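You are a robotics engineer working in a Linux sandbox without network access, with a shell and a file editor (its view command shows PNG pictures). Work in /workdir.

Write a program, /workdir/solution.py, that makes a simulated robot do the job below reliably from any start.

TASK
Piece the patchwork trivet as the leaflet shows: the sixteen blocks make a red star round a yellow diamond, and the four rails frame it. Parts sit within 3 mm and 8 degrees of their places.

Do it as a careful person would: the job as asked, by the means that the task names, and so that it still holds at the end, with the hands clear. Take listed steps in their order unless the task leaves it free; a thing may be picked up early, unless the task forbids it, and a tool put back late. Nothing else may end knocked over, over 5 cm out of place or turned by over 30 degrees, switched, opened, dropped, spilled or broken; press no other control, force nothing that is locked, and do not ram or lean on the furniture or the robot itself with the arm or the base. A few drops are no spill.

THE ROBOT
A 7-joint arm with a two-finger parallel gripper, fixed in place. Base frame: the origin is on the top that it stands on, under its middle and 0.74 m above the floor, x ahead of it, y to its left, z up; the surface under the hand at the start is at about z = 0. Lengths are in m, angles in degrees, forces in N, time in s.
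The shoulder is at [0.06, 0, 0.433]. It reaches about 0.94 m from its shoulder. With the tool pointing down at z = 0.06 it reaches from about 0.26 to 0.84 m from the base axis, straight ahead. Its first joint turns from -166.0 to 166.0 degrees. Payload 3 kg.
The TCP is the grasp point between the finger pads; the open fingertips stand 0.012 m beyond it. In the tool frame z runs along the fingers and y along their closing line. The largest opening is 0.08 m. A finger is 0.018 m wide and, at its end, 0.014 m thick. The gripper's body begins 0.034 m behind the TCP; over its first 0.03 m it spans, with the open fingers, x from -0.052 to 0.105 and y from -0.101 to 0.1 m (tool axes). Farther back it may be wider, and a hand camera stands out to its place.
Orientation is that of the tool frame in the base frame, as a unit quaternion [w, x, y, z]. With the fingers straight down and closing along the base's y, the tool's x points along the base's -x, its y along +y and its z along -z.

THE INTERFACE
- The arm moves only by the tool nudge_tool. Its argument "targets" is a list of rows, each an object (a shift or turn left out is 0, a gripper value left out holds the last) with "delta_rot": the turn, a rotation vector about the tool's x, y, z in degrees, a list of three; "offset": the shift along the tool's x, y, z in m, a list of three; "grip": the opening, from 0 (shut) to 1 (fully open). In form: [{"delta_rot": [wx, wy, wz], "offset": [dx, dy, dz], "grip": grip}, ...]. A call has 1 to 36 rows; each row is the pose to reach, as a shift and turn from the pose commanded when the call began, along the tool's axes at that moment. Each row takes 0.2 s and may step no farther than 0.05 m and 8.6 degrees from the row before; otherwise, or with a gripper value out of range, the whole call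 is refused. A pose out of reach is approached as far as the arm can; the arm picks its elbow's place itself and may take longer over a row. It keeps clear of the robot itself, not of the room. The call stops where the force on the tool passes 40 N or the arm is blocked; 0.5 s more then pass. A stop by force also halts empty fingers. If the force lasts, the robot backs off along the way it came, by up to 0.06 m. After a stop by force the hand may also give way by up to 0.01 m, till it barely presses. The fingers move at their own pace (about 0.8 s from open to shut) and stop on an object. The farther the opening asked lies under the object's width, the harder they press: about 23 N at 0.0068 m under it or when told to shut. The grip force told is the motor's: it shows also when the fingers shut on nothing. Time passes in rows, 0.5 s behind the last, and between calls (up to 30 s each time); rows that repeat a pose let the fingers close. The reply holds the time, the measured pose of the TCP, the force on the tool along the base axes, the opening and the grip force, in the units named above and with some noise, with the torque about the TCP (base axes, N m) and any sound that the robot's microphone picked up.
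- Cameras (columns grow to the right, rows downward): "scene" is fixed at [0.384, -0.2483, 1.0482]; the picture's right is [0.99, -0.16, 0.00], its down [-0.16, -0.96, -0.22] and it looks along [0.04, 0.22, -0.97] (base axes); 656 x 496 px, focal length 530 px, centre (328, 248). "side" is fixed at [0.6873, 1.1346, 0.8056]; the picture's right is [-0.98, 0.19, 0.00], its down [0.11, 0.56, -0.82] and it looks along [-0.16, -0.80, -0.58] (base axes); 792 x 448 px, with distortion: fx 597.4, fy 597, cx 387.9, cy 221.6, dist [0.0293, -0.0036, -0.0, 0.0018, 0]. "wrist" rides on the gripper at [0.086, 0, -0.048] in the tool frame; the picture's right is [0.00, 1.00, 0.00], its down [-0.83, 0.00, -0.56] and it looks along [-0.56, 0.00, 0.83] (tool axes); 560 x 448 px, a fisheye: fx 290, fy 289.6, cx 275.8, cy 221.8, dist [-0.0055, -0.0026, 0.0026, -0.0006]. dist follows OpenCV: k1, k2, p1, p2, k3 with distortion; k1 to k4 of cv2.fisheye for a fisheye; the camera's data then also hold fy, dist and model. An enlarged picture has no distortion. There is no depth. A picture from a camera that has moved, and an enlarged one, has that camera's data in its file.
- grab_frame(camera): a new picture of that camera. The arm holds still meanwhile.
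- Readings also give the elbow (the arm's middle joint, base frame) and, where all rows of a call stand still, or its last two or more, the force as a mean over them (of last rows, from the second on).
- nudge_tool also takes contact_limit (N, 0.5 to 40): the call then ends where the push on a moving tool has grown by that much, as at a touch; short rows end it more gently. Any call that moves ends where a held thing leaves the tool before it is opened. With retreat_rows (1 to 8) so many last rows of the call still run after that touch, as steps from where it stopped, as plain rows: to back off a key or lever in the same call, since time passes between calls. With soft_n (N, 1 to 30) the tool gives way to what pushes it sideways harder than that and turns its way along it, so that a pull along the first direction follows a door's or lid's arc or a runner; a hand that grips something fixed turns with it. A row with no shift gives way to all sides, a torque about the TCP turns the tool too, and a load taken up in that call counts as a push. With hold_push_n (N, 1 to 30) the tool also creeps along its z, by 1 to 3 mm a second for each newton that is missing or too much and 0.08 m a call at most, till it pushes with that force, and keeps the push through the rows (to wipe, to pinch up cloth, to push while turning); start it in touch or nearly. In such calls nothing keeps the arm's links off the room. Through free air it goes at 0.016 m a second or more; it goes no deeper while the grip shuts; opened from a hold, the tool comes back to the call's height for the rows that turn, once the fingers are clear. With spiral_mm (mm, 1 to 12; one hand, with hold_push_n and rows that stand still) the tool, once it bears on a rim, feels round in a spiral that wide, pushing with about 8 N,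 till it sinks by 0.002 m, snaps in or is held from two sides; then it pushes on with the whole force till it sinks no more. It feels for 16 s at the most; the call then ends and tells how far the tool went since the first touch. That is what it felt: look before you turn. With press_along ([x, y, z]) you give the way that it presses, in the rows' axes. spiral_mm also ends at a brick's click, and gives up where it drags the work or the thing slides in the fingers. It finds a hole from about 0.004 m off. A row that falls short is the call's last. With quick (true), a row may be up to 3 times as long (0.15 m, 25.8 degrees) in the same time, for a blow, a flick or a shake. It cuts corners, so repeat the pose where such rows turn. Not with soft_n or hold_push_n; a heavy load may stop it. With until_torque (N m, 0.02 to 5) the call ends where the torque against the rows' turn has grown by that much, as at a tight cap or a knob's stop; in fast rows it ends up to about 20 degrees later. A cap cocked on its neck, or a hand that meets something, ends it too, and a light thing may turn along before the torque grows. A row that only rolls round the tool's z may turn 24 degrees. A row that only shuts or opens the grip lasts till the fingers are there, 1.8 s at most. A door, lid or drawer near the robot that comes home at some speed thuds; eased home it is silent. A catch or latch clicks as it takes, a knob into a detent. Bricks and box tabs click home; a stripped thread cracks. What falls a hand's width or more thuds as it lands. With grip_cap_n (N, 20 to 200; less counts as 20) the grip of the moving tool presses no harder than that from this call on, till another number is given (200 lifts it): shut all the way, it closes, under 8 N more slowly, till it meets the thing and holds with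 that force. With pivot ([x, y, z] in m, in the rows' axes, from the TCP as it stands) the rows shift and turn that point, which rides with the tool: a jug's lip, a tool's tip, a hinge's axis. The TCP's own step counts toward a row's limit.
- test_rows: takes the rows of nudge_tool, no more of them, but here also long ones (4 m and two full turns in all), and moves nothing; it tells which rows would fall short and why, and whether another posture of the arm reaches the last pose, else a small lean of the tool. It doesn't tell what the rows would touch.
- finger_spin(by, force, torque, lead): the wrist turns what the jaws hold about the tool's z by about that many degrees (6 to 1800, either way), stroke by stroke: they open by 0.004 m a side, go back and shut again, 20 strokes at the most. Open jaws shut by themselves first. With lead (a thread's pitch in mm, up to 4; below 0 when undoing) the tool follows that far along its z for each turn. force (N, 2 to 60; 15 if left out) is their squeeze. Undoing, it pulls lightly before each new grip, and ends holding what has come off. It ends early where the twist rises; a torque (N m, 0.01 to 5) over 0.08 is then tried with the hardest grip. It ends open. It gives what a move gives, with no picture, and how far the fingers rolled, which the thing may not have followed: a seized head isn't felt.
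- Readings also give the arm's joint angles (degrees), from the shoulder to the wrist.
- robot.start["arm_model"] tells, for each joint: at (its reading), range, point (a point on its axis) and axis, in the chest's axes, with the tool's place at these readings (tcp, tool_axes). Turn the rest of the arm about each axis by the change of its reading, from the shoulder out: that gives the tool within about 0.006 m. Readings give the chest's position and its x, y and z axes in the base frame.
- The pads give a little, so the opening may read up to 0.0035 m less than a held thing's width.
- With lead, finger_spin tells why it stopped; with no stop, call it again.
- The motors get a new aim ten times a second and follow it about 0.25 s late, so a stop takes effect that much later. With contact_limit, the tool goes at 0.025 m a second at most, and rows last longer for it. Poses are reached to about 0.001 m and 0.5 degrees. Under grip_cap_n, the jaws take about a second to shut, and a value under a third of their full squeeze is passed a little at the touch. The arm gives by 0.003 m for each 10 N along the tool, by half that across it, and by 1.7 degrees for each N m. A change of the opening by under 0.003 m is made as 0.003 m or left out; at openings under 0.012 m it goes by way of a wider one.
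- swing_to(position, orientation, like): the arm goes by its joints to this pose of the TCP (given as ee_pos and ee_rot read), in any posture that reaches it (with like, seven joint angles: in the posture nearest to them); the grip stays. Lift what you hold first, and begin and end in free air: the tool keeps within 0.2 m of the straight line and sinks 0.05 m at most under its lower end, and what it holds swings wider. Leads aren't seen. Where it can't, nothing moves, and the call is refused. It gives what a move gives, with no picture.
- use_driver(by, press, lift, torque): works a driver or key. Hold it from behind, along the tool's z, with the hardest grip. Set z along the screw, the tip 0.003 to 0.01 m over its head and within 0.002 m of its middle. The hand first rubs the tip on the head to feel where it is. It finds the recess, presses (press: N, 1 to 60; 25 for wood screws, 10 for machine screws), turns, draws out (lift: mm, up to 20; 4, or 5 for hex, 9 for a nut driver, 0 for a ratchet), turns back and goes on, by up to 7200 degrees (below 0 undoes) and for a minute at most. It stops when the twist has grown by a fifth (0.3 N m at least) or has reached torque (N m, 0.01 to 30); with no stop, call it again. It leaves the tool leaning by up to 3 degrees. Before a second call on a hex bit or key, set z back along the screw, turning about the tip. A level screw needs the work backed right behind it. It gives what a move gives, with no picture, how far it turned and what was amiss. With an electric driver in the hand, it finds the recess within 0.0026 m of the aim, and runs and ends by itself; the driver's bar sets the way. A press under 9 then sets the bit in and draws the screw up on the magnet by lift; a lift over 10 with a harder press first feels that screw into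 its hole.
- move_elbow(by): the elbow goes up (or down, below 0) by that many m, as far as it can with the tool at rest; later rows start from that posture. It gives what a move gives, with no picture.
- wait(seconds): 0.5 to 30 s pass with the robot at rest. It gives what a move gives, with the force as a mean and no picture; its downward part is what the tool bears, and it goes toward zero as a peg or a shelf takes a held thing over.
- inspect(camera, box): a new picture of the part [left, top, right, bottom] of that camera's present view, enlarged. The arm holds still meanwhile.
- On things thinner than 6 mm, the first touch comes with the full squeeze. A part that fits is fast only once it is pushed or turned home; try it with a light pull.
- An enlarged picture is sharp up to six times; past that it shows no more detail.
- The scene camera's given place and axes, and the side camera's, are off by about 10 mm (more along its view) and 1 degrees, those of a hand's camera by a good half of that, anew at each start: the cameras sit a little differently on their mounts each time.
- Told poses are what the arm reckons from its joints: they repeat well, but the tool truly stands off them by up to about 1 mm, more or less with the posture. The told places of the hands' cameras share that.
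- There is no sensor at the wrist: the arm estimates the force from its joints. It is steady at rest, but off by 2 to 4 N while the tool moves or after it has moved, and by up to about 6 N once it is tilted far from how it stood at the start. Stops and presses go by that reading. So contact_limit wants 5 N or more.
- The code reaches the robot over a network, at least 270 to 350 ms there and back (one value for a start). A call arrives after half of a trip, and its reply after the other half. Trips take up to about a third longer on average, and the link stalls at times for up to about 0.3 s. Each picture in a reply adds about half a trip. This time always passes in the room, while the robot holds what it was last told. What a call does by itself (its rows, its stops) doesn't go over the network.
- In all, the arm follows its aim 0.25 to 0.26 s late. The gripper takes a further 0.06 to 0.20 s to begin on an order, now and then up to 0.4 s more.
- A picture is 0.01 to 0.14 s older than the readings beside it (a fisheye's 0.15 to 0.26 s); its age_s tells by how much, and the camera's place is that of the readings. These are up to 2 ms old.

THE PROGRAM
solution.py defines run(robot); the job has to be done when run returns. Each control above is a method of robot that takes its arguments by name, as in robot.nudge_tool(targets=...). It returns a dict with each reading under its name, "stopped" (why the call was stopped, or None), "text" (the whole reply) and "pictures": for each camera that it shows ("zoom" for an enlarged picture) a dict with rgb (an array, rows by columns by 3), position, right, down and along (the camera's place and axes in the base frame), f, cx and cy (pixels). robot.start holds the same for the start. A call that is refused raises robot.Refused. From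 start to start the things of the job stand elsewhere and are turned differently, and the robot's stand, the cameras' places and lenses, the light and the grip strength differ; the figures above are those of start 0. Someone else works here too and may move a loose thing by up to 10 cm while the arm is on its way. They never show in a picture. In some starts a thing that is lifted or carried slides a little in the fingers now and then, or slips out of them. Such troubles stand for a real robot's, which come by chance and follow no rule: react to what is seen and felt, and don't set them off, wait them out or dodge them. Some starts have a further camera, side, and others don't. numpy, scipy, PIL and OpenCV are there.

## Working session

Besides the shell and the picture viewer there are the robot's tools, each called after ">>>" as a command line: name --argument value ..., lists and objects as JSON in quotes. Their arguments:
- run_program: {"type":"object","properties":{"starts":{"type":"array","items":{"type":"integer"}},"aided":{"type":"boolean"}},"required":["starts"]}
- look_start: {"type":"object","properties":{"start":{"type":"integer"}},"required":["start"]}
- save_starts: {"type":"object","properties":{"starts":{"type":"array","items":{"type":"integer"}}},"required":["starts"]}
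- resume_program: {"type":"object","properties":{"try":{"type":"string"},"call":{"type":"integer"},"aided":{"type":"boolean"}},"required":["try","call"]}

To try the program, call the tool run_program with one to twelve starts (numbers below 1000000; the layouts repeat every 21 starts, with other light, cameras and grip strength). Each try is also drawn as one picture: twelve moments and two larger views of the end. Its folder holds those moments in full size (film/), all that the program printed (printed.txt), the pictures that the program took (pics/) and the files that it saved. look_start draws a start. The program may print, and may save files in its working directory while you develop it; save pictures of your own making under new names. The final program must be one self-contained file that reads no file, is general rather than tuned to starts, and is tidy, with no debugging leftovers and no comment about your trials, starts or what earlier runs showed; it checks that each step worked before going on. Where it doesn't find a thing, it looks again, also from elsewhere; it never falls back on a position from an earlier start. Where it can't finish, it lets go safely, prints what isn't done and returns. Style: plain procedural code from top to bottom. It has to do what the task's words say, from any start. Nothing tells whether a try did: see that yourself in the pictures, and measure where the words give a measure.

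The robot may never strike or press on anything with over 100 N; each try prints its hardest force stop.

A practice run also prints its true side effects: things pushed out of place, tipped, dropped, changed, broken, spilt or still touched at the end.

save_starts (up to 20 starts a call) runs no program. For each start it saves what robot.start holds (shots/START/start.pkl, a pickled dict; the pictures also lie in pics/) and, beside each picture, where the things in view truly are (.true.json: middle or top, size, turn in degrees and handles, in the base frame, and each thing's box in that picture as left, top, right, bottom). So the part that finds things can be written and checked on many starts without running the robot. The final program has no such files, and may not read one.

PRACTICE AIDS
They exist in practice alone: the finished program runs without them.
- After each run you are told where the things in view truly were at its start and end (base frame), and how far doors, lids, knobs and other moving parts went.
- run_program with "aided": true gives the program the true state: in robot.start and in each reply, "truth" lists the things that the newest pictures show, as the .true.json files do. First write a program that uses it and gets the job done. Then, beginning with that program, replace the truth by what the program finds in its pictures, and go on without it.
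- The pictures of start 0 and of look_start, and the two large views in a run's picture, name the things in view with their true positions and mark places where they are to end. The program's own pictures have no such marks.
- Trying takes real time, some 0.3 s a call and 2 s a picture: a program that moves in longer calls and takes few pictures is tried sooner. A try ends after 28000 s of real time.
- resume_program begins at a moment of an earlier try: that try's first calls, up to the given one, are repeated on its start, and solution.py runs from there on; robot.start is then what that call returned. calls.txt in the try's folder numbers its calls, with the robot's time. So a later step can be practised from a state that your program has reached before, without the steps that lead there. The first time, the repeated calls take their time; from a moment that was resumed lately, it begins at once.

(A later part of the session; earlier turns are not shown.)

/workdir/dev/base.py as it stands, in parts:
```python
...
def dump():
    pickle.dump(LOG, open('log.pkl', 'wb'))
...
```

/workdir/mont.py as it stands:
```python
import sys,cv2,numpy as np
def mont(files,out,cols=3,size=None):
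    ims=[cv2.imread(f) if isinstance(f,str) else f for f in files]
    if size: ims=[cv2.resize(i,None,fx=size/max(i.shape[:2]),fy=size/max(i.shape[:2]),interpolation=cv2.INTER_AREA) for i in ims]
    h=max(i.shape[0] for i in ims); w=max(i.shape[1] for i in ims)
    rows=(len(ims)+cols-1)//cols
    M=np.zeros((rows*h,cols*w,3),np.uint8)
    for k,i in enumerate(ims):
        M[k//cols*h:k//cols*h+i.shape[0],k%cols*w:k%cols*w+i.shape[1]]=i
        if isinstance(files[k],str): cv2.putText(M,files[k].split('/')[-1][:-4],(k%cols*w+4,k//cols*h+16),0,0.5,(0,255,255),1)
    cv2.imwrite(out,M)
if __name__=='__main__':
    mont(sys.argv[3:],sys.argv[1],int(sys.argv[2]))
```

```bash
cd /workdir; mkdir -p src; cat > src/a_head.py <<'EOF'
"""Piece the patchwork trivet: sixteen blocks row by row, then the four rails.

Everything is measured with the hand camera. Poses are 4x4 matrices in the base frame.
"""
import cv2
import numpy as np
from scipy import ndimage
from scipy.optimize import least_squares
from scipy.spatial.transform import Rotation

# The kit, in metres. A part's frame is at the middle of its top face, z up; the
# coloured corner of a block (red or blue) lies towards (+x, +y).
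BOARD_HALF, BOARD_THICK = 0.1148, 0.011
PITCH = 0.046
BLOCK_HALF, BLOCK_THICK, PAINT_HALF = 0.0225, 0.014, 0.0217
RAIL_HALF, RAIL_THICK = (0.1035, 0.011), 0.018
RAIL_SEAT, HOLE_X, HOLE_RADIUS = (-0.0112, 0.1037), 0.075, 0.004
SHORT_PEG, TALL_PEG = (0.004, 0.007, 0.002), (0.0035, 0.015, 0.0015)  # radius, height, chamfer

# The robot.
SHOULDER = np.array([0.06, 0.0, 0.433])
TIP, FULL_OPEN = 0.012, 0.08
CAMERA_AT, CAMERA_LEAN = (0.086, 0.0, -0.048), 34.2

S = {}  # what is known so far: the latest readings, the parts, the map


# ---------------------------------------------------------------- geometry

def pose(at=(0, 0, 0), turn=(0, 0, 0)):
    """A pose from a place and a rotation vector in degrees."""
    T = np.eye(4)
    T[:3, :3] = Rotation.from_rotvec(np.array(turn, float), degrees=True).as_matrix()
    T[:3, 3] = at
    return T


def spin(degrees):
    return pose(turn=(0, 0, degrees))


def inverse(T):
    return np.linalg.inv(T)


def carry(T, points):
    return np.asarray(points) @ T[:3, :3].T + T[:3, 3]


def rotation_of(T):
    return Rotation.from_matrix(T[:3, :3]).as_rotvec(degrees=True)


def yaw_of(T):
    return np.degrees(np.arctan2(T[1, 0], T[0, 0]))


def tilt_of(T):
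    return np.degrees(np.arccos(min(1.0, abs(T[2, 2]))))


def wrap(angle, period=360):
    return (angle + period / 2) % period - period / 2


def apart(A, B):
    """Level distance between two poses."""
    return np.linalg.norm(A[:2, 3] - B[:2, 3])


def azimuth(point):
    return np.degrees(np.arctan2(point[1] - SHOULDER[1], point[0] - SHOULDER[0]))


def hand_pose(at, yaw, lean=0.0):
    """Fingers down, the camera's side towards yaw, leaning about the closing line."""
    return pose(at, (0, 0, yaw)) @ pose(turn=(180, 0, 0)) @ pose(turn=(0, lean, 0))


def polar(radius, angle, z):
    return SHOULDER[0] + radius * np.cos(np.radians(angle)), radius * np.sin(np.radians(angle)), z


def camera_on_hand():
    return pose(CAMERA_AT, (0, -CAMERA_LEAN, 0)) @ spin(90)


def half_size(kind):
    """Half length, half width and thickness of a part."""
    return (*RAIL_HALF, RAIL_THICK) if kind == "rail" else (BLOCK_HALF, BLOCK_HALF, BLOCK_THICK)


def box_of(kind, T):
    hx, hy, thick = half_size(kind)
    return T, np.array([-hx, -hy, -thick]), np.array([hx, hy, 0.0])


EOF
cat > src/b_cam.py <<'EOF'
# ---------------------------------------------------------------- pictures

def make_view(picture, opening):
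    told = np.eye(4)
    u, _, vt = np.linalg.svd(np.column_stack([picture[k] for k in ("right", "down", "along")]))
    told[:3, :3], told[:3, 3] = u @ vt, picture["position"]
    return {"rgb": np.ascontiguousarray(picture["rgb"]), "told": told, "opening": opening,
            "hand": told @ inverse(camera_on_hand()),
            "focal": np.array([picture["f"], picture.get("fy", picture["f"])]),
            "centre": np.array([picture["cx"], picture["cy"]]),
            "dist": picture["dist"] if picture.get("model") == "fisheye" else None}


def camera_of(view):
    """Where the camera truly was: its told pose, corrected by the measured mounting."""
    return view["told"] @ S["mount"]


def project(view, points):
    c = carry(inverse(camera_of(view)), points)
    if view["dist"] is None:
        scale = 1 / np.maximum(c[..., 2], 1e-6)
    else:
        r = np.hypot(c[..., 0], c[..., 1]) + 1e-12
        t = np.arctan2(r, c[..., 2])
        k, t2 = view["dist"], np.minimum(t * t, 2.0)
        scale = t * (1 + t2 * (k[0] + t2 * (k[1] + t2 * (k[2] + t2 * k[3])))) / r
    return c[..., :2] * scale[..., None] * view["focal"] + view["centre"]


def finger_boxes(hand, opening):
    boxes = []
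    for side in (-1, 1):
        for y0, y1, z0, z1 in ((0, 0.015, -0.009, TIP), (0.008, 0.024, -0.02, -0.004), (0.016, 0.034, -0.04, -0.014)):
            ys = sorted((side * (opening / 2 + y0), side * (opening / 2 + y1)))
            boxes.append((hand, np.array([-0.0095, ys[0], z0]), np.array([0.0095, ys[1], z1])))
    return boxes


def hidden(eye, points, boxes, margin):
    """Which points have one of the boxes between them and the eye."""
    out = np.zeros(points.shape[:-1], bool)
    for T, low, high in boxes:
        back = inverse(T)
        start = carry(back, eye)
        way = carry(back, points) - start
        way[np.abs(way) < 1e-9] = 1e-9
        a, b = (low - margin - start) / way, (high + margin - start) / way
        enter, leave = np.minimum(a, b).max(-1), np.maximum(a, b).min(-1)
        out |= (enter < leave) & (enter < 1) & (leave > 0)
    return out


def usable_pixels(view):
    """The part of a picture that shows the room: not the hand, nor the lens's dark rim."""
    if "usable" not in view:
        rows, columns = view["rgb"].shape[:2]
        mask = np.zeros((rows, columns), np.uint8)
        mask[2:-2, 2:-2] = 1
        body = (view["hand"], np.array([-0.03, -0.1, -0.09]), np.array([0.03, 0.1, -0.033]))
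        grid = np.stack(np.meshgrid([0, 1], np.linspace(0, 1, 9), [0, 1]), -1).reshape(-1, 3)
        for T, low, high in finger_boxes(view["hand"], view["opening"]) + [body]:
            margin = 0.001 if S.get("calibrated") else 0.007
            outline = project(view, carry(T, low - margin + grid * (high - low + 2 * margin)))
            cv2.fillConvexPoly(mask, cv2.convexHull(np.clip(outline, -2e4, 2e4).astype(np.int32)), 0)
        if view["dist"] is not None:
            v, u = np.ogrid[:rows, :columns]
            mask[np.hypot(u - view["centre"][0], v - view["centre"][1]) > 1.06 * view["focal"][0]] = 0
        view["usable"] = mask
    return view["usable"]


def sample(image, uv, how=cv2.INTER_LINEAR):
    uv = np.asarray(uv, np.float32)
    return cv2.remap(image, uv.reshape(-1, uv.shape[-2], 2), None, how)


def plan_view(view, T, half, step):
    """The picture laid flat on the xy plane of T (columns along x, rows along y), and where it is valid."""
    n = int(round(half / step / 4))
    ticks = (np.arange(2 * n + 1) - n) * 4 * step
    x, y = np.meshgrid(ticks, ticks)
    coarse = project(view, carry(T, np.stack([x, y, 0 * x], -1))).astype(np.float32)
    fine = np.arange(8 * n + 1, dtype=np.float32) / 4
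    uv = cv2.remap(np.clip(coarse, -1e4, 1e4), *np.meshgrid(fine, fine), cv2.INTER_LINEAR)
    shrink = step * view["focal"][0] / np.linalg.norm(camera_of(view)[:3, 3] - T[:3, 3])
    rgb = cv2.GaussianBlur(view["rgb"], (0, 0), shrink / 2) if shrink > 1.5 else view["rgb"]
    return sample(rgb, uv), sample(usable_pixels(view), uv, cv2.INTER_NEAREST) > 0


def plan_point(T, image, step, pixel):
    middle = (image.shape[0] - 1) / 2
    return carry(T, [(pixel[0] - middle) * step, (pixel[1] - middle) * step, 0.0])


def ratio(rgb, a, b):
    """How far channel a exceeds channel b, whatever the brightness."""
    rgb = np.asarray(rgb, np.float32)
    return (rgb[..., a] - rgb[..., b]) / (rgb[..., a] + rgb[..., b] + 12)


def is_green(rgb):
    return (ratio(rgb, 1, 0) > 0.06) & (ratio(rgb, 1, 2) > -0.03)


# ---------------------------------------------------------------- fitting a model's edges to a picture

def segment(a, b, inward, count, trim=0.1):
    """Points along a straight edge, each with its direction and the way into the plain side."""
    t = np.linspace(trim, 1 - trim, count)[:, None]
    a, b = np.array(a, float), np.array(b, float)
    return np.stack(np.broadcast_arrays(a + t * (b - a), (b - a) / np.linalg.norm(b - a), np.array(inward, float)), 1)


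def turned(edges, degrees):
    return edges @ spin(degrees)[:3, :3].T


def measure_edges(view, T, edges, feature, floor, reach, boxes):
    """Walk from the plain side across each edge and find the first clear change of colour."""
    points = carry(T, edges[:, 0])
    uv = project(view, points)
    along = project(view, points + 1e-4 * edges[:, 1] @ T[:3, :3].T) - uv
    inward = project(view, points + 1e-4 * edges[:, 2] @ T[:3, :3].T) - uv
    along /= np.linalg.norm(along, axis=1, keepdims=True) + 1e-12
    normal = along[:, ::-1] * (1, -1)
    stretch = (normal * inward).sum(1) / 1e-4
    normal *= -np.sign(stretch)[:, None]
    span = np.clip(np.abs(stretch) * reach, 3.5, 45)
    t = np.arange(-np.ceil(span.max()) - 1, np.ceil(span.max()) + 1.1, 0.5)
    lines = uv[:, None] + normal[:, None] * t[:, None]
    inside = np.abs(t) <= span[:, None]
    profile = sum(sample(feature, lines + along[:, None] * k).reshape(len(uv), len(t), -1) for k in (-2, -1, 0, 1, 2)) / 5
    slope = ndimage.gaussian_filter1d(profile, 1.5, axis=1, order=1) * 2
    slope = (np.linalg.norm(slope, axis=2) if slope.shape[2] > 1 else -slope[..., 0]) * inside
    peaks = (slope >= np.roll(slope, 1, 1)) & (slope > np.roll(slope, -1, 1))
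    peaks &= slope > np.maximum(floor, 0.35 * slope.max(1, keepdims=True))
    k = np.clip(peaks.argmax(1), 1, len(t) - 2)
    a, b, c = (slope[np.arange(len(uv)), k + d] for d in (-1, 0, 1))
    offset = t[k] + 0.25 * (a - c) / np.minimum(a - 2 * b + c, -1e-9)
    seen = (sample(usable_pixels(view), lines, cv2.INTER_NEAREST) > 0) | ~inside
    seen = seen.all(1) & ~hidden(camera_of(view)[:3, 3], points, boxes, 0.0007)
    return seen, peaks.any(1), uv + normal * offset[:, None], normal


def fit_edges(view, T, model, reaches, spread, boxes=()):
    """Refine pose T so that the model's edges meet the picture's.

    model(T) lists (edges, feature image, weakest slope); spread is how far T may be off
    (x, y, z, then turns). Returns the pose, the share of the visible edge points that fit,
    and the uncertainty that is left.
    """
    first, spread, change = T, np.array(spread, float), np.zeros(6)
    share, doubt = 0.0, spread
    for reach in reaches:
        groups = [(e[:, 0], *measure_edges(view, T, e, f, floor, reach, boxes)) for e, f, floor in model(T)]
        points, seen, found, goal, normal = (np.concatenate(column) for column in zip(*groups))
        use = seen & found
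        if use.sum() < 12:
            return first, 0.0, spread
        points, goal, normal = points[use], goal[use], normal[use]
        pixel = np.median(np.linalg.norm(carry(T, points) - camera_of(view)[:3, 3], axis=1)) / view["focal"][0]
        tolerance = max(0.5, 0.00008 / pixel)

        def misfit(x):
            moved = first @ pose(x[:3] * spread[:3], x[3:] * spread[3:])
            return ((project(view, carry(moved, points)) - goal) * normal).sum(1)

        for softness in np.geomspace(max(tolerance, reach / pixel / 2), tolerance, 5):
            error = misfit(change)
            slopes = np.column_stack([misfit(change + 1e-3 * d) - error for d in np.eye(6)]) / 1e-3
            weight = 1 / (1 + (error / softness) ** 2) ** 2 / softness ** 2
            stiffness = slopes.T @ (slopes * weight[:, None]) + np.eye(6)
            change = change - np.linalg.solve(stiffness, slopes.T @ (weight * error) + change)
        T = first @ pose(change[:3] * spread[:3], change[3:] * spread[3:])
        share = (np.abs(misfit(change)) < 2.5 * tolerance).sum() / seen.sum()
        doubt = np.sqrt(np.diag(np.linalg.inv(stiffness))) * spread
    return T, share, doubt


EOF
cat > src/c_board.py <<'EOF'
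# ---------------------------------------------------------------- the board

def seats():
    """Every part's kind and place on the board, in the leaflet's order (the board's +y is its top)."""
    out = []
    for y in (1.5, 0.5, -0.5, -1.5):
        for x in (-1.5, -0.5, 0.5, 1.5):
            rim_x, rim_y = abs(x) > 1, abs(y) > 1
            kind = "cream" if rim_x and rim_y else "red" if rim_x or rim_y else "blue"
            corner = np.sign(x) * (-1 if rim_x else 1), np.sign(y) * (-1 if rim_y else 1)
            turn = np.degrees(np.arctan2(corner[1], corner[0])) - 45
            out.append({"kind": kind, "at": pose((x * PITCH, y * PITCH, BLOCK_THICK), (0, 0, turn)), "filled": False})
    for side in range(4):
        out.append({"kind": "rail", "at": spin(90 * side) @ pose((*RAIL_SEAT, RAIL_THICK)), "filled": False})
    return out


def free_pegs():
    pegs = []
    for seat in S["seats"]:
        if seat["filled"]:
            continue
        if seat["kind"] == "rail":
            pegs += [(carry(seat["at"], (x, 0, 0))[:2], TALL_PEG) for x in (-HOLE_X, HOLE_X)]
        else:
            pegs.append((seat["at"][:2, 3], SHORT_PEG))
    return pegs


def peg_outline(eye, at, radius, height, chamfer):
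    """Points of a peg's outline as seen from the eye, all in the board's frame."""
    angles = np.linspace(0, 2 * np.pi, 36, endpoint=False)
    ring = np.column_stack([np.cos(angles), np.sin(angles), 0 * angles])
    points = np.vstack([ring * r + (*at, z) for r, z in ((radius, 0), (radius, height - chamfer), (radius - chamfer, height))])
    sight = np.array([*at, height / 2]) - eye
    sight /= np.linalg.norm(sight)
    across = np.cross(sight, (0.001, 0, 1))
    across /= np.linalg.norm(across)
    outward = ring[::3] @ np.array([across, np.cross(sight, across), sight])
    rays = (points - eye) / ((points - eye) @ sight)[:, None]
    return np.stack([points[(rays @ outward.T).argmax(0)], np.cross(sight, outward), outward], 1)


def board_model(view):
    green = cv2.GaussianBlur(ratio(view["rgb"], 1, 0), (0, 0), 0.6)

    def model(T):
        eye = carry(inverse(T), camera_of(view)[:3, 3])
        edges = [peg_outline(eye, at, *size) for at, size in free_pegs()]
        for side in range(0, 360, 90):
            if turned(eye, -side)[1] < BOARD_HALF - 0.005:
                top = segment((-BOARD_HALF, BOARD_HALF, -0.0004), (BOARD_HALF, BOARD_HALF, -0.0004), (0, -1, 0), 24, 0.04)
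                edges.append(turned(top, side))
        return [(np.concatenate(edges), green, 0.012)]
    return model


def seated_boxes(T):
    return [box_of(seat["kind"], T @ seat["at"]) for seat in S["seats"] if seat["filled"]]


def board_pattern(step):
    """What the board should now look like from above: green, red and blue, and a rim that is not green."""
    n = int(0.135 / step)
    x, y = np.meshgrid(*[np.arange(-n, n + 1) * step] * 2)
    pattern = np.zeros((*x.shape, 3), np.float32)
    pattern[..., 0] = np.where(np.maximum(abs(x), abs(y)) < BOARD_HALF, 1, -1)
    for seat in S["seats"]:
        if seat["filled"]:
            local = carry(inverse(seat["at"]), np.stack([x, y, 0 * x], -1))
            hx, hy, _ = half_size(seat["kind"])
            covered = (abs(local[..., 0]) < hx) & (abs(local[..., 1]) < hy)
            pattern[covered] = -0.5
            if seat["kind"] in ("red", "blue"):
                pattern[covered & (local[..., 0] + local[..., 1] > 0), 1 if seat["kind"] == "red" else 2] = 1
    return pattern


def spot_board(view, near, half, yaws):
    """Rough pose of the board within half of near, and how well it matches (1 is perfect)."""
    step, plane = 0.004, pose((near[0], near[1], S["level"]))
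    rgb, valid = plan_view(view, plane, half + 0.17, step)
    colours = np.dstack([is_green(rgb), ratio(rgb, 0, 1) > 0.33, ratio(rgb, 2, 1) > 0.15]) * valid[..., None]
    pattern = np.pad(board_pattern(step), ((8, 8), (8, 8), (0, 0)))
    middle, best = (len(pattern) - 1) / 2, (-np.inf, None)
    for yaw in yaws:
        rotated = cv2.warpAffine(pattern, cv2.getRotationMatrix2D((middle, middle), -yaw, 1), pattern.shape[:2])
        _, score, _, pixel = cv2.minMaxLoc(cv2.matchTemplate(colours.astype(np.float32), rotated, cv2.TM_CCORR))
        if score > best[0]:
            best = score, pose(plan_point(plane, rgb, step, np.add(pixel, middle)), (0, 0, yaw))
    return best[1], best[0] / pattern.clip(0).sum()


def fit_board(view, T, reaches, spread, boxes=()):
    return fit_edges(view, T, board_model(view), reaches, spread, seated_boxes(T) + list(boxes))


def solve_mount(views, boards):
    """The camera's mounting for which all views agree on one level board at the known height."""
    corners = np.array([(x, y, 0) for x in (-0.08, 0.08) for y in (-0.08, 0.08)])
    in_camera = [carry(inverse(camera_of(v)) @ T, corners) for v, T in zip(views, boards)]

    def unpack(x):
        return pose(x[:3], x[3:6]), pose((x[6], x[7], S["level"]), (0, 0, x[8]))

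    def misfit(x):
        mount, board = unpack(x)
        gaps = [carry(v["told"] @ mount, c) - carry(board, corners) for v, c in zip(views, in_camera)]
        return np.concatenate([np.ravel(gaps) / 0.0005, x[:3] / 0.01, x[3:6] / 0.6])

    result = least_squares(misfit, [0, 0, 0, 0, 0, 0, *boards[0][:2, 3], yaw_of(boards[0])], loss="soft_l1", x_scale="jac")
    return (*unpack(result.x), 0.0005 * np.sqrt(np.mean(result.fun[:-6] ** 2)))


EOF
cat > dev/t1.py <<'EOF'
import pickle,time,sys
src=''.join(open(f'/workdir/src/{n}.py').read() for n in ['a_head','b_cam','c_board']); exec(src)
np.set_printoptions(precision=3,suppress=True,linewidth=160)
for st in (7,20,14,4):
    L=pickle.load(open(f'runs/007_start{st}/log.pkl','rb'))
    S.clear(); S.update(mount=np.eye(4),level=0.011,seats=seats())
    sw=[make_view(l['pic'],0.08) for l in L if l['tag']=='sweep']
    t=time.time()
    r=[spot_board(v,v['told'][:3,3],0.35,range(0,90,5)) for v in sw]
    print(st,[round(x[1],2) for x in r],time.time()-t)
    T=max(r,key=lambda x:x[1])[0]; print(T[:3,3],yaw_of(T))
    cal=[make_view(l['pic'],0.08) for l in L if l['tag']=='calw']; B=[]
    for v in cal:
        t=time.time()
        T1,sc=spot_board(v,T[:3,3],0.04,yaw_of(T)+np.arange(-8,9,2))
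        T2,sh,d=fit_board(v,T1,(0.008,0.005,0.003,0.0015,0.001),(.01,.01,.01,2,2,3)); B.append(T2)
        print('  ',round(sc,2),T2[:3,3]*1000,rotation_of(T2),round(sh,2),d[:3]*1000,d[3:],round(time.time()-t,2))
    m,b,e=solve_mount(cal,B); print(m[:3,3]*1000,rotation_of(m),b[:3,3]*1000,yaw_of(b),e*1000)
    S['mount']=m; S['calibrated']=True
    cal=[make_view(l['pic'],0.08) for l in L if l['tag']=='cal']; B=[]
    for v in cal:
        T2,sh,d=fit_board(v,b,(0.003,0.0015,0.001),(.01,.01,.01,2,2,3)); B.append(T2)
        print('  ',T2[:3,3]*1000,rotation_of(T2),round(sh,2),d[:3]*1000,d[3:])
    m,b,e=solve_mount(cal,B); print(m[:3,3]*1000,rotation_of(m),b[:3,3]*1000,yaw_of(b),e*1000)
    pickle.dump((m,b),open(f'tmp/cal{st}.pkl','wb'))
EOF
python dev/t1.py
```

```text
7 [np.float32(0.61), np.float32(0.84), np.float32(0.87), np.float32(0.88), np.float32(0.88), np.float32(0.89), np.float32(0.87), np.float32(0.76), np.float32(0.49), np.float32(0.24), np.float32(0.03), np.float32(0.0), np.float32(0.0), np.float32(0.01)] 1.537491798400879
[ 0.41  -0.058  0.011] 50.00000000000001
   0.86 [411.932 -50.203  19.888] [ 0.064  0.207 47.608] 0.97 [0.049 0.049 0.091] [0.072 0.084 0.032] 0.06
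   0.85 [420.766 -50.632  19.448] [ 0.356  0.074 47.598] 0.95 [0.052 0.051 0.089] [0.076 0.074 0.032] 0.06
   0.85 [411.083 -59.746  20.126] [-0.67  -0.124 47.494] 0.97 [0.057 0.05  0.094] [0.075 0.076 0.034] 0.06
   0.86 [419.499 -61.189  19.567] [-0.007 -0.274 47.571] 0.97 [0.05  0.071 0.102] [0.071 0.077 0.034] 0.06
[-5.005 -1.844  9.978] [-0.262  0.124  0.153] [416.287 -55.468  11.   ] 47.50889295229749 0.24725927632607553
   [416.544 -55.2    11.158] [-0.017 -0.246 47.531] 0.92 [0.028 0.03  0.053] [0.035 0.035 0.021]
   [416.667 -55.937  10.852] [-0.16   0.003 47.519] 0.88 [0.031 0.033 0.053] [0.037 0.036 0.023]
   [415.951 -55.077  11.164] [ 0.084 -0.199 47.518] 0.93 [0.037 0.029 0.055] [0.036 0.034 0.022]
   [415.956 -55.815  10.957] [ 0.129  0.118 47.575] 0.93 [0.027 0.04  0.053] [0.032 0.034 0.019]
[-5.355 -1.399  9.82 ] [-0.085  0.116  0.135] [416.278 -55.541  11.   ] 47.54746624050581 0.12182953755768375
20 [np.float32(0.63), np.float32(0.74), np.float32(0.85), np.float32(0.87), np.float32(0.87), np.float32(0.88), np.float32(0.88), np.float32(0.74), np.float32(0.42), np.float32(0.16), np.float32(0.02), np.float32(0.0), np.float32(0.0), np.float32(0.01)] 1.5655546188354492
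[0.312 0.317 0.011] 5.0
   0.85 [314.041 313.458  13.332] [ 0.275 -0.431  5.632] 0.96 [0.052 0.053 0.103] [0.082 0.076 0.032] 0.06
   0.86 [312.985 312.442  13.364] [-0.451 -0.45   5.6  ] 0.95 [0.07  0.049 0.102] [0.078 0.072 0.034] 0.06
   0.67 [313.379 314.431  13.739] [ 0.241 -0.121  5.627] 0.93 [0.05  0.051 0.102] [0.078 0.082 0.031] 0.06
   0.79 [312.109 313.908  12.802] [-0.15   0.469  5.544] 0.96 [0.069 0.05  0.108] [0.081 0.076 0.033] 0.06
[0.389 0.172 1.626] [0.437 0.123 0.103] [313.073 313.53   11.   ] 5.584284253231218 0.27020735182677463
   [312.969 314.033  11.206] [ 0.199 -0.228  5.572] 0.91 [0.029 0.032 0.062] [0.038 0.038 0.021]
   [313.529 313.663  11.229] [-0.09  -0.342  5.646] 0.9 [0.04  0.026 0.06 ] [0.035 0.034 0.02 ]
   [312.756 313.353  11.275] [0.141 0.14  5.65 ] 0.9 [0.029 0.03  0.061] [0.036 0.041 0.021]
   [313.273 312.952  10.667] [-0.173  0.26   5.584] 0.93 [0.037 0.028 0.059] [0.039 0.034 0.021]
[-0.009  1.022  1.579] [0.709 0.119 0.085] [313.161 313.486  11.   ] 5.627055474808399 0.1674165159259433
14 [np.float32(0.68), np.float32(0.89), np.float32(0.9), np.float32(0.9), np.float32(0.91), np.float32(0.9), np.float32(0.91), np.float32(0.78), np.float32(0.52), np.float32(0.26), np.float32(0.05), np.float32(0.01), np.float32(0.01), np.float32(0.01)] 1.5703330039978027
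[ 0.408 -0.02   0.011] 45.00000000000001
   0.87 [399.176 -23.534  18.289] [-0.065  0.743 44.723] 0.94 [0.051 0.052 0.093] [0.078 0.078 0.033] 0.06
   0.86 [399.119 -16.58   18.422] [ 0.304  0.343 44.686] 0.94 [0.057 0.054 0.097] [0.089 0.079 0.034] 0.06
   0.87 [406.985 -24.251  18.631] [-0.803 -0.246 44.523] 0.9 [0.059 0.052 0.103] [0.077 0.083 0.034] 0.06
   0.86 [407.946 -16.49   17.874] [ 0.204 -0.022 44.72 ] 0.91 [0.059 0.082 0.113] [0.081 0.089 0.041] 0.05
[ 2.524 -2.304  8.232] [-0.342  0.358  0.151] [403.346 -19.851  11.   ] 44.74446193515548 0.35891040460946383
   [403.579 -19.64   10.775] [ 0.068 -0.208 44.801] 0.91 [0.03  0.031 0.054] [0.037 0.041 0.023]
   [403.826 -20.243  10.99 ] [-0.255  0.233 44.736] 0.86 [0.032 0.036 0.059] [0.042 0.038 0.024]
   [403.099 -19.641  10.95 ] [ 0.299 -0.107 44.684] 0.91 [0.037 0.03  0.059] [0.039 0.035 0.023]
   [403.381 -20.215  10.977] [ 0.162  0.484 44.816] 0.89 [0.036 0.051 0.07 ] [0.037 0.043 0.026]
[ 2.395 -1.151  8.063] [-0.03   0.309  0.124] [403.474 -19.961  11.   ] 44.75596489622057 0.1728820266447942
4 [np.float32(0.33), np.float32(0.5), np.float32(0.69), np.float32(0.89), np.float32(0.89), np.float32(0.9), np.float32(0.89), np.float32(0.77), np.float32(0.39), np.float32(0.11), np.float32(0.0), np.float32(0.0), np.float32(0.01), np.float32(0.02)] 1.5310335159301758
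[0.532 0.05  0.011] 50.00000000000001
   0.85 [539.228  52.993   8.414] [ 0.175  0.618 47.88 ] 0.9 [0.054 0.051 0.107] [0.078 0.08  0.031] 0.05
   0.85 [540.712  47.226   8.166] [ 0.237  0.105 47.871] 0.95 [0.047 0.068 0.106] [0.072 0.075 0.032] 0.05
   0.85 [532.878  52.346   8.672] [-0.64   0.178 47.83 ] 0.94 [0.052 0.053 0.104] [0.076 0.073 0.031] 0.05
   0.85 [532.712  46.583   8.37 ] [-0.111 -0.218 47.826] 0.96 [0.052 0.054 0.098] [0.068 0.07  0.031] 0.05
[-3.475 -3.013 -3.98 ] [-0.41   0.046  0.01 ] [536.41   49.474  11.   ] 47.869324131399495 0.23069131246193042
   [536.521  49.728  11.121] [ 0.    -0.159 47.874] 0.91 [0.032 0.028 0.062] [0.036 0.038 0.019]
   [536.844  49.414  10.977] [-0.261  0.07  47.914] 0.91 [0.024 0.036 0.057] [0.032 0.037 0.018]
   [535.941  49.706  11.363] [ 0.133 -0.024 47.913] 0.92 [0.03  0.03  0.062] [0.038 0.036 0.019]
   [535.827  49.18   11.165] [ 0.134  0.265 47.904] 0.93 [0.026 0.032 0.054] [0.033 0.035 0.019]
[-3.695 -2.428 -4.025] [-0.195  0.016  0.031] [536.29   49.478  11.   ] 47.867628079034084 0.12840254461081763
```

```bash
cd /workdir; cat > dev/t2.py <<'EOF'
import pickle,time,sys
src=''.join(open(f'/workdir/src/{n}.py').read() for n in ['a_head','b_cam','c_board']); exec(src)
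np.set_printoptions(precision=3,suppress=True,linewidth=160)
data=[]
for st in (7,20,14,4):
    L=pickle.load(open(f'runs/007_start{st}/log.pkl','rb'))
    m,b=pickle.load(open(f'tmp/cal{st}.pkl','rb'))
    S.clear(); S.update(mount=m,level=0.011,seats=seats(),calibrated=True)
    W=[make_view(l['pic'],0.08) for l in L if l['tag']=='calw']; Z=[make_view(l['pic'],0.08) for l in L if l['tag']=='cal']
    for w,z in zip(W,Z):
        z['told']=w['told']
        T,sh,d=fit_board(z,b,(0.003,0.0015,0.001),(.01,.01,.01,2,2,3))
        obs=[]
        for v in (w,z):
            e,f,fl=board_model(v)(T)[0]
            seen,found,goal,n=measure_edges(v,T,e,f,fl,0.001,[])
            obs.append((v,e,seen&found,goal,n))
        data.append((m,T,obs))
def adjust(e,g):
    P=e[:,0].copy(); n=24*12
    ctr=np.repeat(np.array([p[0] for p in free_pegs()]),12,0)
    for sl,size,(dr,dh,dc) in ((slice(0,192),SHORT_PEG,g[0:3]),(slice(192,n),TALL_PEG,g[3:6])):
        rel=P[sl,:2]-ctr[sl]; r=np.linalg.norm(rel,axis=1); z=P[sl,2].copy()
        top=z>size[1]-1e-6; mid=(z>1e-6)&~top
        P[sl,:2]=ctr[sl]+rel/r[:,None]*(r+dr-dc*top)[:,None]; P[sl,2]=z+top*dh+mid*(dh-dc)
    k=np.arange(96)//24
    for i in range(96):
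        Rk=spin(90*k[i])[:2,:2]; P[192+i,:2]+=Rk@[g[6]+g[8]*(1 if (i//12)%2 else -1),g[7]]
    P[n:]-=e[n:,2]*g[9]; P[n:,2]+=g[10]
    return P
for mode in ('none','shift','all'):
    def res(x,split=False):
        out=[[],[]]
        for i,(m,T,obs) in enumerate(data):
            S['mount']=m; T2=T@pose(x[16+6*i:19+6*i]/1000,x[19+6*i:22+6*i])
            for j,(v,e,ok,goal,n) in enumerate(obs):
                P=adjust(e,x[:11]/1000); uv=project(v,carry(T2,P))
                if mode!='none': uv=uv+x[11:13]
                if mode=='all' and j==0: uv=uv+(uv-v['centre'])*x[13]/100
                bias=np.r_[np.ones(288),-np.ones(len(P)-288)]*(x[14] if j==0 else x[15])*(mode=='all')
                out[j].append((((uv-goal)*n).sum(1)-bias)[ok])
        if split: return [np.median(abs(np.concatenate(o))) for o in out]
        return np.concatenate(out[0]+out[1]+[x[:16]*0.3])
    s=least_squares(res,np.zeros(16+6*len(data)),loss='soft_l1',f_scale=0.3,max_nfev=6)
    print(mode,s.x[:11],s.x[11:16],res(s.x,True),s.x[16:].reshape(-1,6).mean(0))
EOF
python dev/t2.py
```

```text
none [ 0.203 -0.313  0.792  0.237 -9.154 -8.873 -0.069  0.021  0.041  0.203 -0.95 ] [ 0. -0. -0.  0.  0.] [np.float64(0.33749311262933823), np.float64(0.21660869000283778)] [ 0.011  0.001  0.453 -0.007 -0.02  -0.001]
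shift [ 0.206 -0.274  0.818  0.233 -8.475 -8.283 -0.025  0.03   0.039  0.2   -0.957] [-0.803 -0.677  0.    -0.    -0.   ] [np.float64(0.23547065869191192), np.float64(0.20421717346359097)] [ 0.016  0.02   0.693 -0.006 -0.013  0.049]
all [  0.258  -0.144   0.856   0.278 -10.336 -10.245  -0.023   0.028   0.038   0.246  -0.852] [-0.803 -0.667  0.031 -0.097 -0.132] [np.float64(0.23807186530492508), np.float64(0.20217564687163558)] [ 0.016  0.019  0.627 -0.005 -0.014  0.049]
```

```bash
cd /workdir; sed -i 's/"centre": np.array(\[picture\["cx"\], picture\["cy"\]\]),/"centre": np.array([picture["cx"], picture["cy"]]) - 0.5,/' src/b_cam.py
cat > dev/t3.py <<'EOF'
import pickle,time,sys
sys.path.insert(0,'/workdir')
from mont import mont
src=''.join(open(f'/workdir/src/{n}.py').read() for n in ['a_head','b_cam','c_board']); exec(src)
np.set_printoptions(precision=3,suppress=True,linewidth=160)
S.update(mount=np.eye(4),level=0.011,seats=seats(),calibrated=True)
L=pickle.load(open('runs/005_start0/log.pkl','rb'))
cal=[make_view(l['pic'],0.08) for l in L[:16] if l['box'] is not None]
b=pose((.4204,.0423,.011),(0,0,52.38)); S['mount']=pose((.0006,.005,-.0038))
for it in range(2):
    B=[fit_board(v,b,(0.003,0.0015,0.001),(.01,.01,.01,2,2,3))[0] for v in cal]
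    m,b,e=solve_mount([cal[i] for i in (0,3,4,5,7)],[B[i] for i in (0,3,4,5,7)]); S['mount']=m; print(m[:3,3]*1000,rotation_of(m),b[:3,3]*1000,yaw_of(b),e)
pickle.dump((m,b),open('tmp/cal0.pkl','wb'))
L=pickle.load(open('runs/006_start0/log.pkl','rb'))
ims=[]
a=np.linspace(0,2*np.pi,60)
for i,size in ((2,(4.1,7,2.1,2.5)),(3,(3.6,15,1.6,2)),(4,(4.1,7,2.1,2.5)),(5,(3.6,15,1.6,2)),(6,(3.6,15,1.6,2))):
    v=make_view(L[i]['pic'],0); im=v['rgb'][...,::-1].copy()
    for at,sz in free_pegs():
        r,h,c,cz=np.array((4.1,7,2.1,2.5) if sz==SHORT_PEG else (3.6,15,1.6,2))/1000
        for rr,z in ((r,0),(r,h-cz),(r-c,h)):
            uv=project(v,carry(b,np.column_stack([at[0]+rr*np.cos(a),at[1]+rr*np.sin(a),0*a+z])))
            if abs(uv).max()<2000: cv2.polylines(im,[(uv*16).astype(np.int32)],False,(255,0,255),1,cv2.LINE_AA,4)
    for z in (0,-.011):
        uv=project(v,carry(b,np.concatenate([turned(segment((-BOARD_HALF,BOARD_HALF,z),(BOARD_HALF,BOARD_HALF,z),(0,0,0),200,0),s)[:,0] for s in range(0,360,90)])))
        for u in uv:
            if abs(u).max()<2000: cv2.circle(im,tuple(u.astype(int)),1,(255,255,0))
    ims.append(im)
mont([ims[i] for i in (0,3,4)],'tmp/b.png',3)
EOF
python dev/t3.py
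```

```text
[ 1.403  4.646 -2.511] [ 0.185 -0.3    0.46 ] [420.274  42.396  11.   ] 51.912013909997505 0.00017667782584543905
[ 1.405  4.648 -2.513] [ 0.185 -0.301  0.461] [420.274  42.395  11.   ] 51.9112721180102 0.0001745400874486018
```

View /workdir/tmp/b.png

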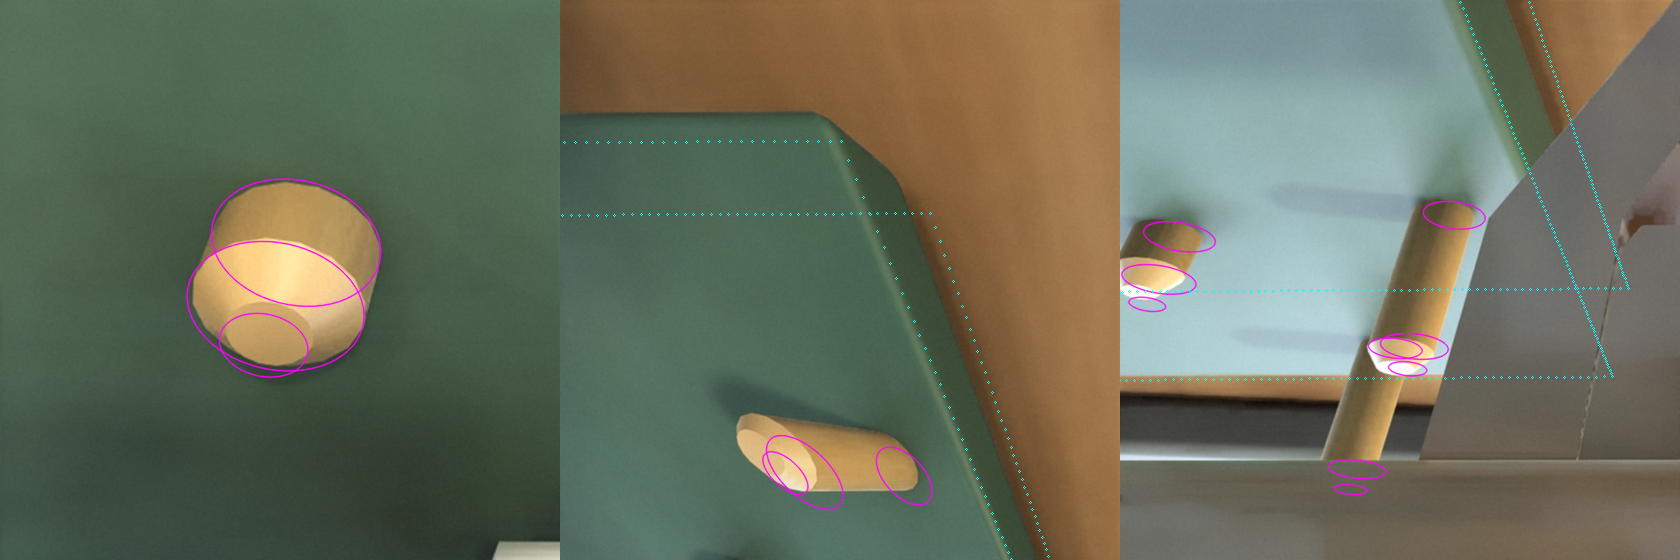

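```bash
cd /workdir; sed -i 's/^BOARD_HALF, BOARD_THICK = .*/BOARD_HALF, BOARD_THICK = 0.1148, 0.010/; s/^SHORT_PEG, TALL_PEG = .*/SHORT_PEG, TALL_PEG = (0.0042, 0.0062, 0.002), (0.0037, 0.0162, 0.0015)  # radius, height, chamfer/' src/a_head.py
cat > src/d_map.py <<'EOF'
# ---------------------------------------------------------------- a height map of what stands about

MAP_HALF, MAP_STEP = 1.2, 0.005


def stereo_points(first, second):
    """Points on what two neighbouring views both show."""
    a, b = camera_of(first)[:3, 3], camera_of(second)[:3, 3]
    base, step = np.linalg.norm(b - a), 0.0018
    along = (b - a) / base
    up = np.array([0, 0, 1]) - along[2] * along
    up /= np.linalg.norm(up)
    plane = np.eye(4)
    plane[:3, :3], plane[:3, 3] = np.column_stack([along, np.cross(up, along), up]), (a + b) / 2 - up * a[2]
    (left, valid_left), (right, valid_right) = (plan_view(v, plane, 0.56, step) for v in (first, second))
    matcher = cv2.StereoSGBM_create(-16, 112, 7, P1=1200, P2=9000, disp12MaxDiff=1, preFilterCap=31,
                                    uniquenessRatio=12, speckleWindowSize=250, speckleRange=1)
    shift = matcher.compute(left, right) / 16.0
    row, column = np.nonzero((shift > -15) & (cv2.erode(valid_left.astype(np.uint8), np.ones((9, 9))) > 0))
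    shift = shift[row, column]
    keep = cv2.erode(valid_right.astype(np.uint8), np.ones((9, 9)))[row, np.clip(column - shift, 0, len(left) - 1).astype(int)] > 0
    middle = (len(left) - 1) / 2
    ground = carry(plane, np.column_stack([column - middle, row - middle, 0 * row]) * step)
    return (ground + (a - ground) * (shift * step / (shift * step + base))[:, None])[keep]


def map_cell(points):
    cell = ((points[..., :2] + MAP_HALF) / MAP_STEP).astype(int)
    return tuple(np.moveaxis(np.clip(cell, 0, int(2 * MAP_HALF / MAP_STEP) - 1), -1, 0))


def height_map(views):
    """Per cell, the greatest height that several pairs of views agree on."""
    size = int(2 * MAP_HALF / MAP_STEP)
    layers = []
    for first, second in zip(views, views[1:]):
        points = stereo_points(first, second)
        layer = np.full((size, size), -1.0, np.float32)
        np.maximum.at(layer, map_cell(points), points[:, 2])
        layers.append(ndimage.median_filter(layer, 3))
    return np.sort(layers, axis=0)[-2]


EOF
cat > dev/t4.py <<'EOF'
import pickle,time,sys
sys.path.insert(0,'/workdir')
from mont import mont
src=''.join(open(f'/workdir/src/{n}.py').read() for n in ['a_head','b_cam','c_board','d_map']); exec(src)
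ims=[];ims2=[]
for st in (7,20,14,4):
    L=pickle.load(open(f'runs/007_start{st}/log.pkl','rb'))
    m,b=pickle.load(open(f'tmp/cal{st}.pkl','rb'))
    S.clear(); S.update(mount=m,level=0.010,seats=seats(),calibrated=True)
    sw=[make_view(l['pic'],0.08) for l in L if l['tag']=='sweep']
    t=time.time(); H=height_map(sw); print(time.time()-t)
    pickle.dump(H,open(f'tmp/H{st}.pkl','wb'))
    im=cv2.applyColorMap((np.clip((H+0.01)/0.25,0,1)**.6*255).astype(np.uint8),cv2.COLORMAP_TURBO); im[H<-0.5]=0
    im=im[200:460,110:410][::-1,::-1]
    ims.append(cv2.resize(im,None,fx=1.9,fy=1.9,interpolation=cv2.INTER_NEAREST))
    if st in(7,14): ims2.append(sw[8 if st==7 else 3]['rgb'][...,::-1])
mont(ims+ims2,'tmp/b.png',3)
EOF
python dev/t4.py
```

```text
1.7256171703338623
1.6301965713500977
1.6680126190185547
1.6484990119934082
```

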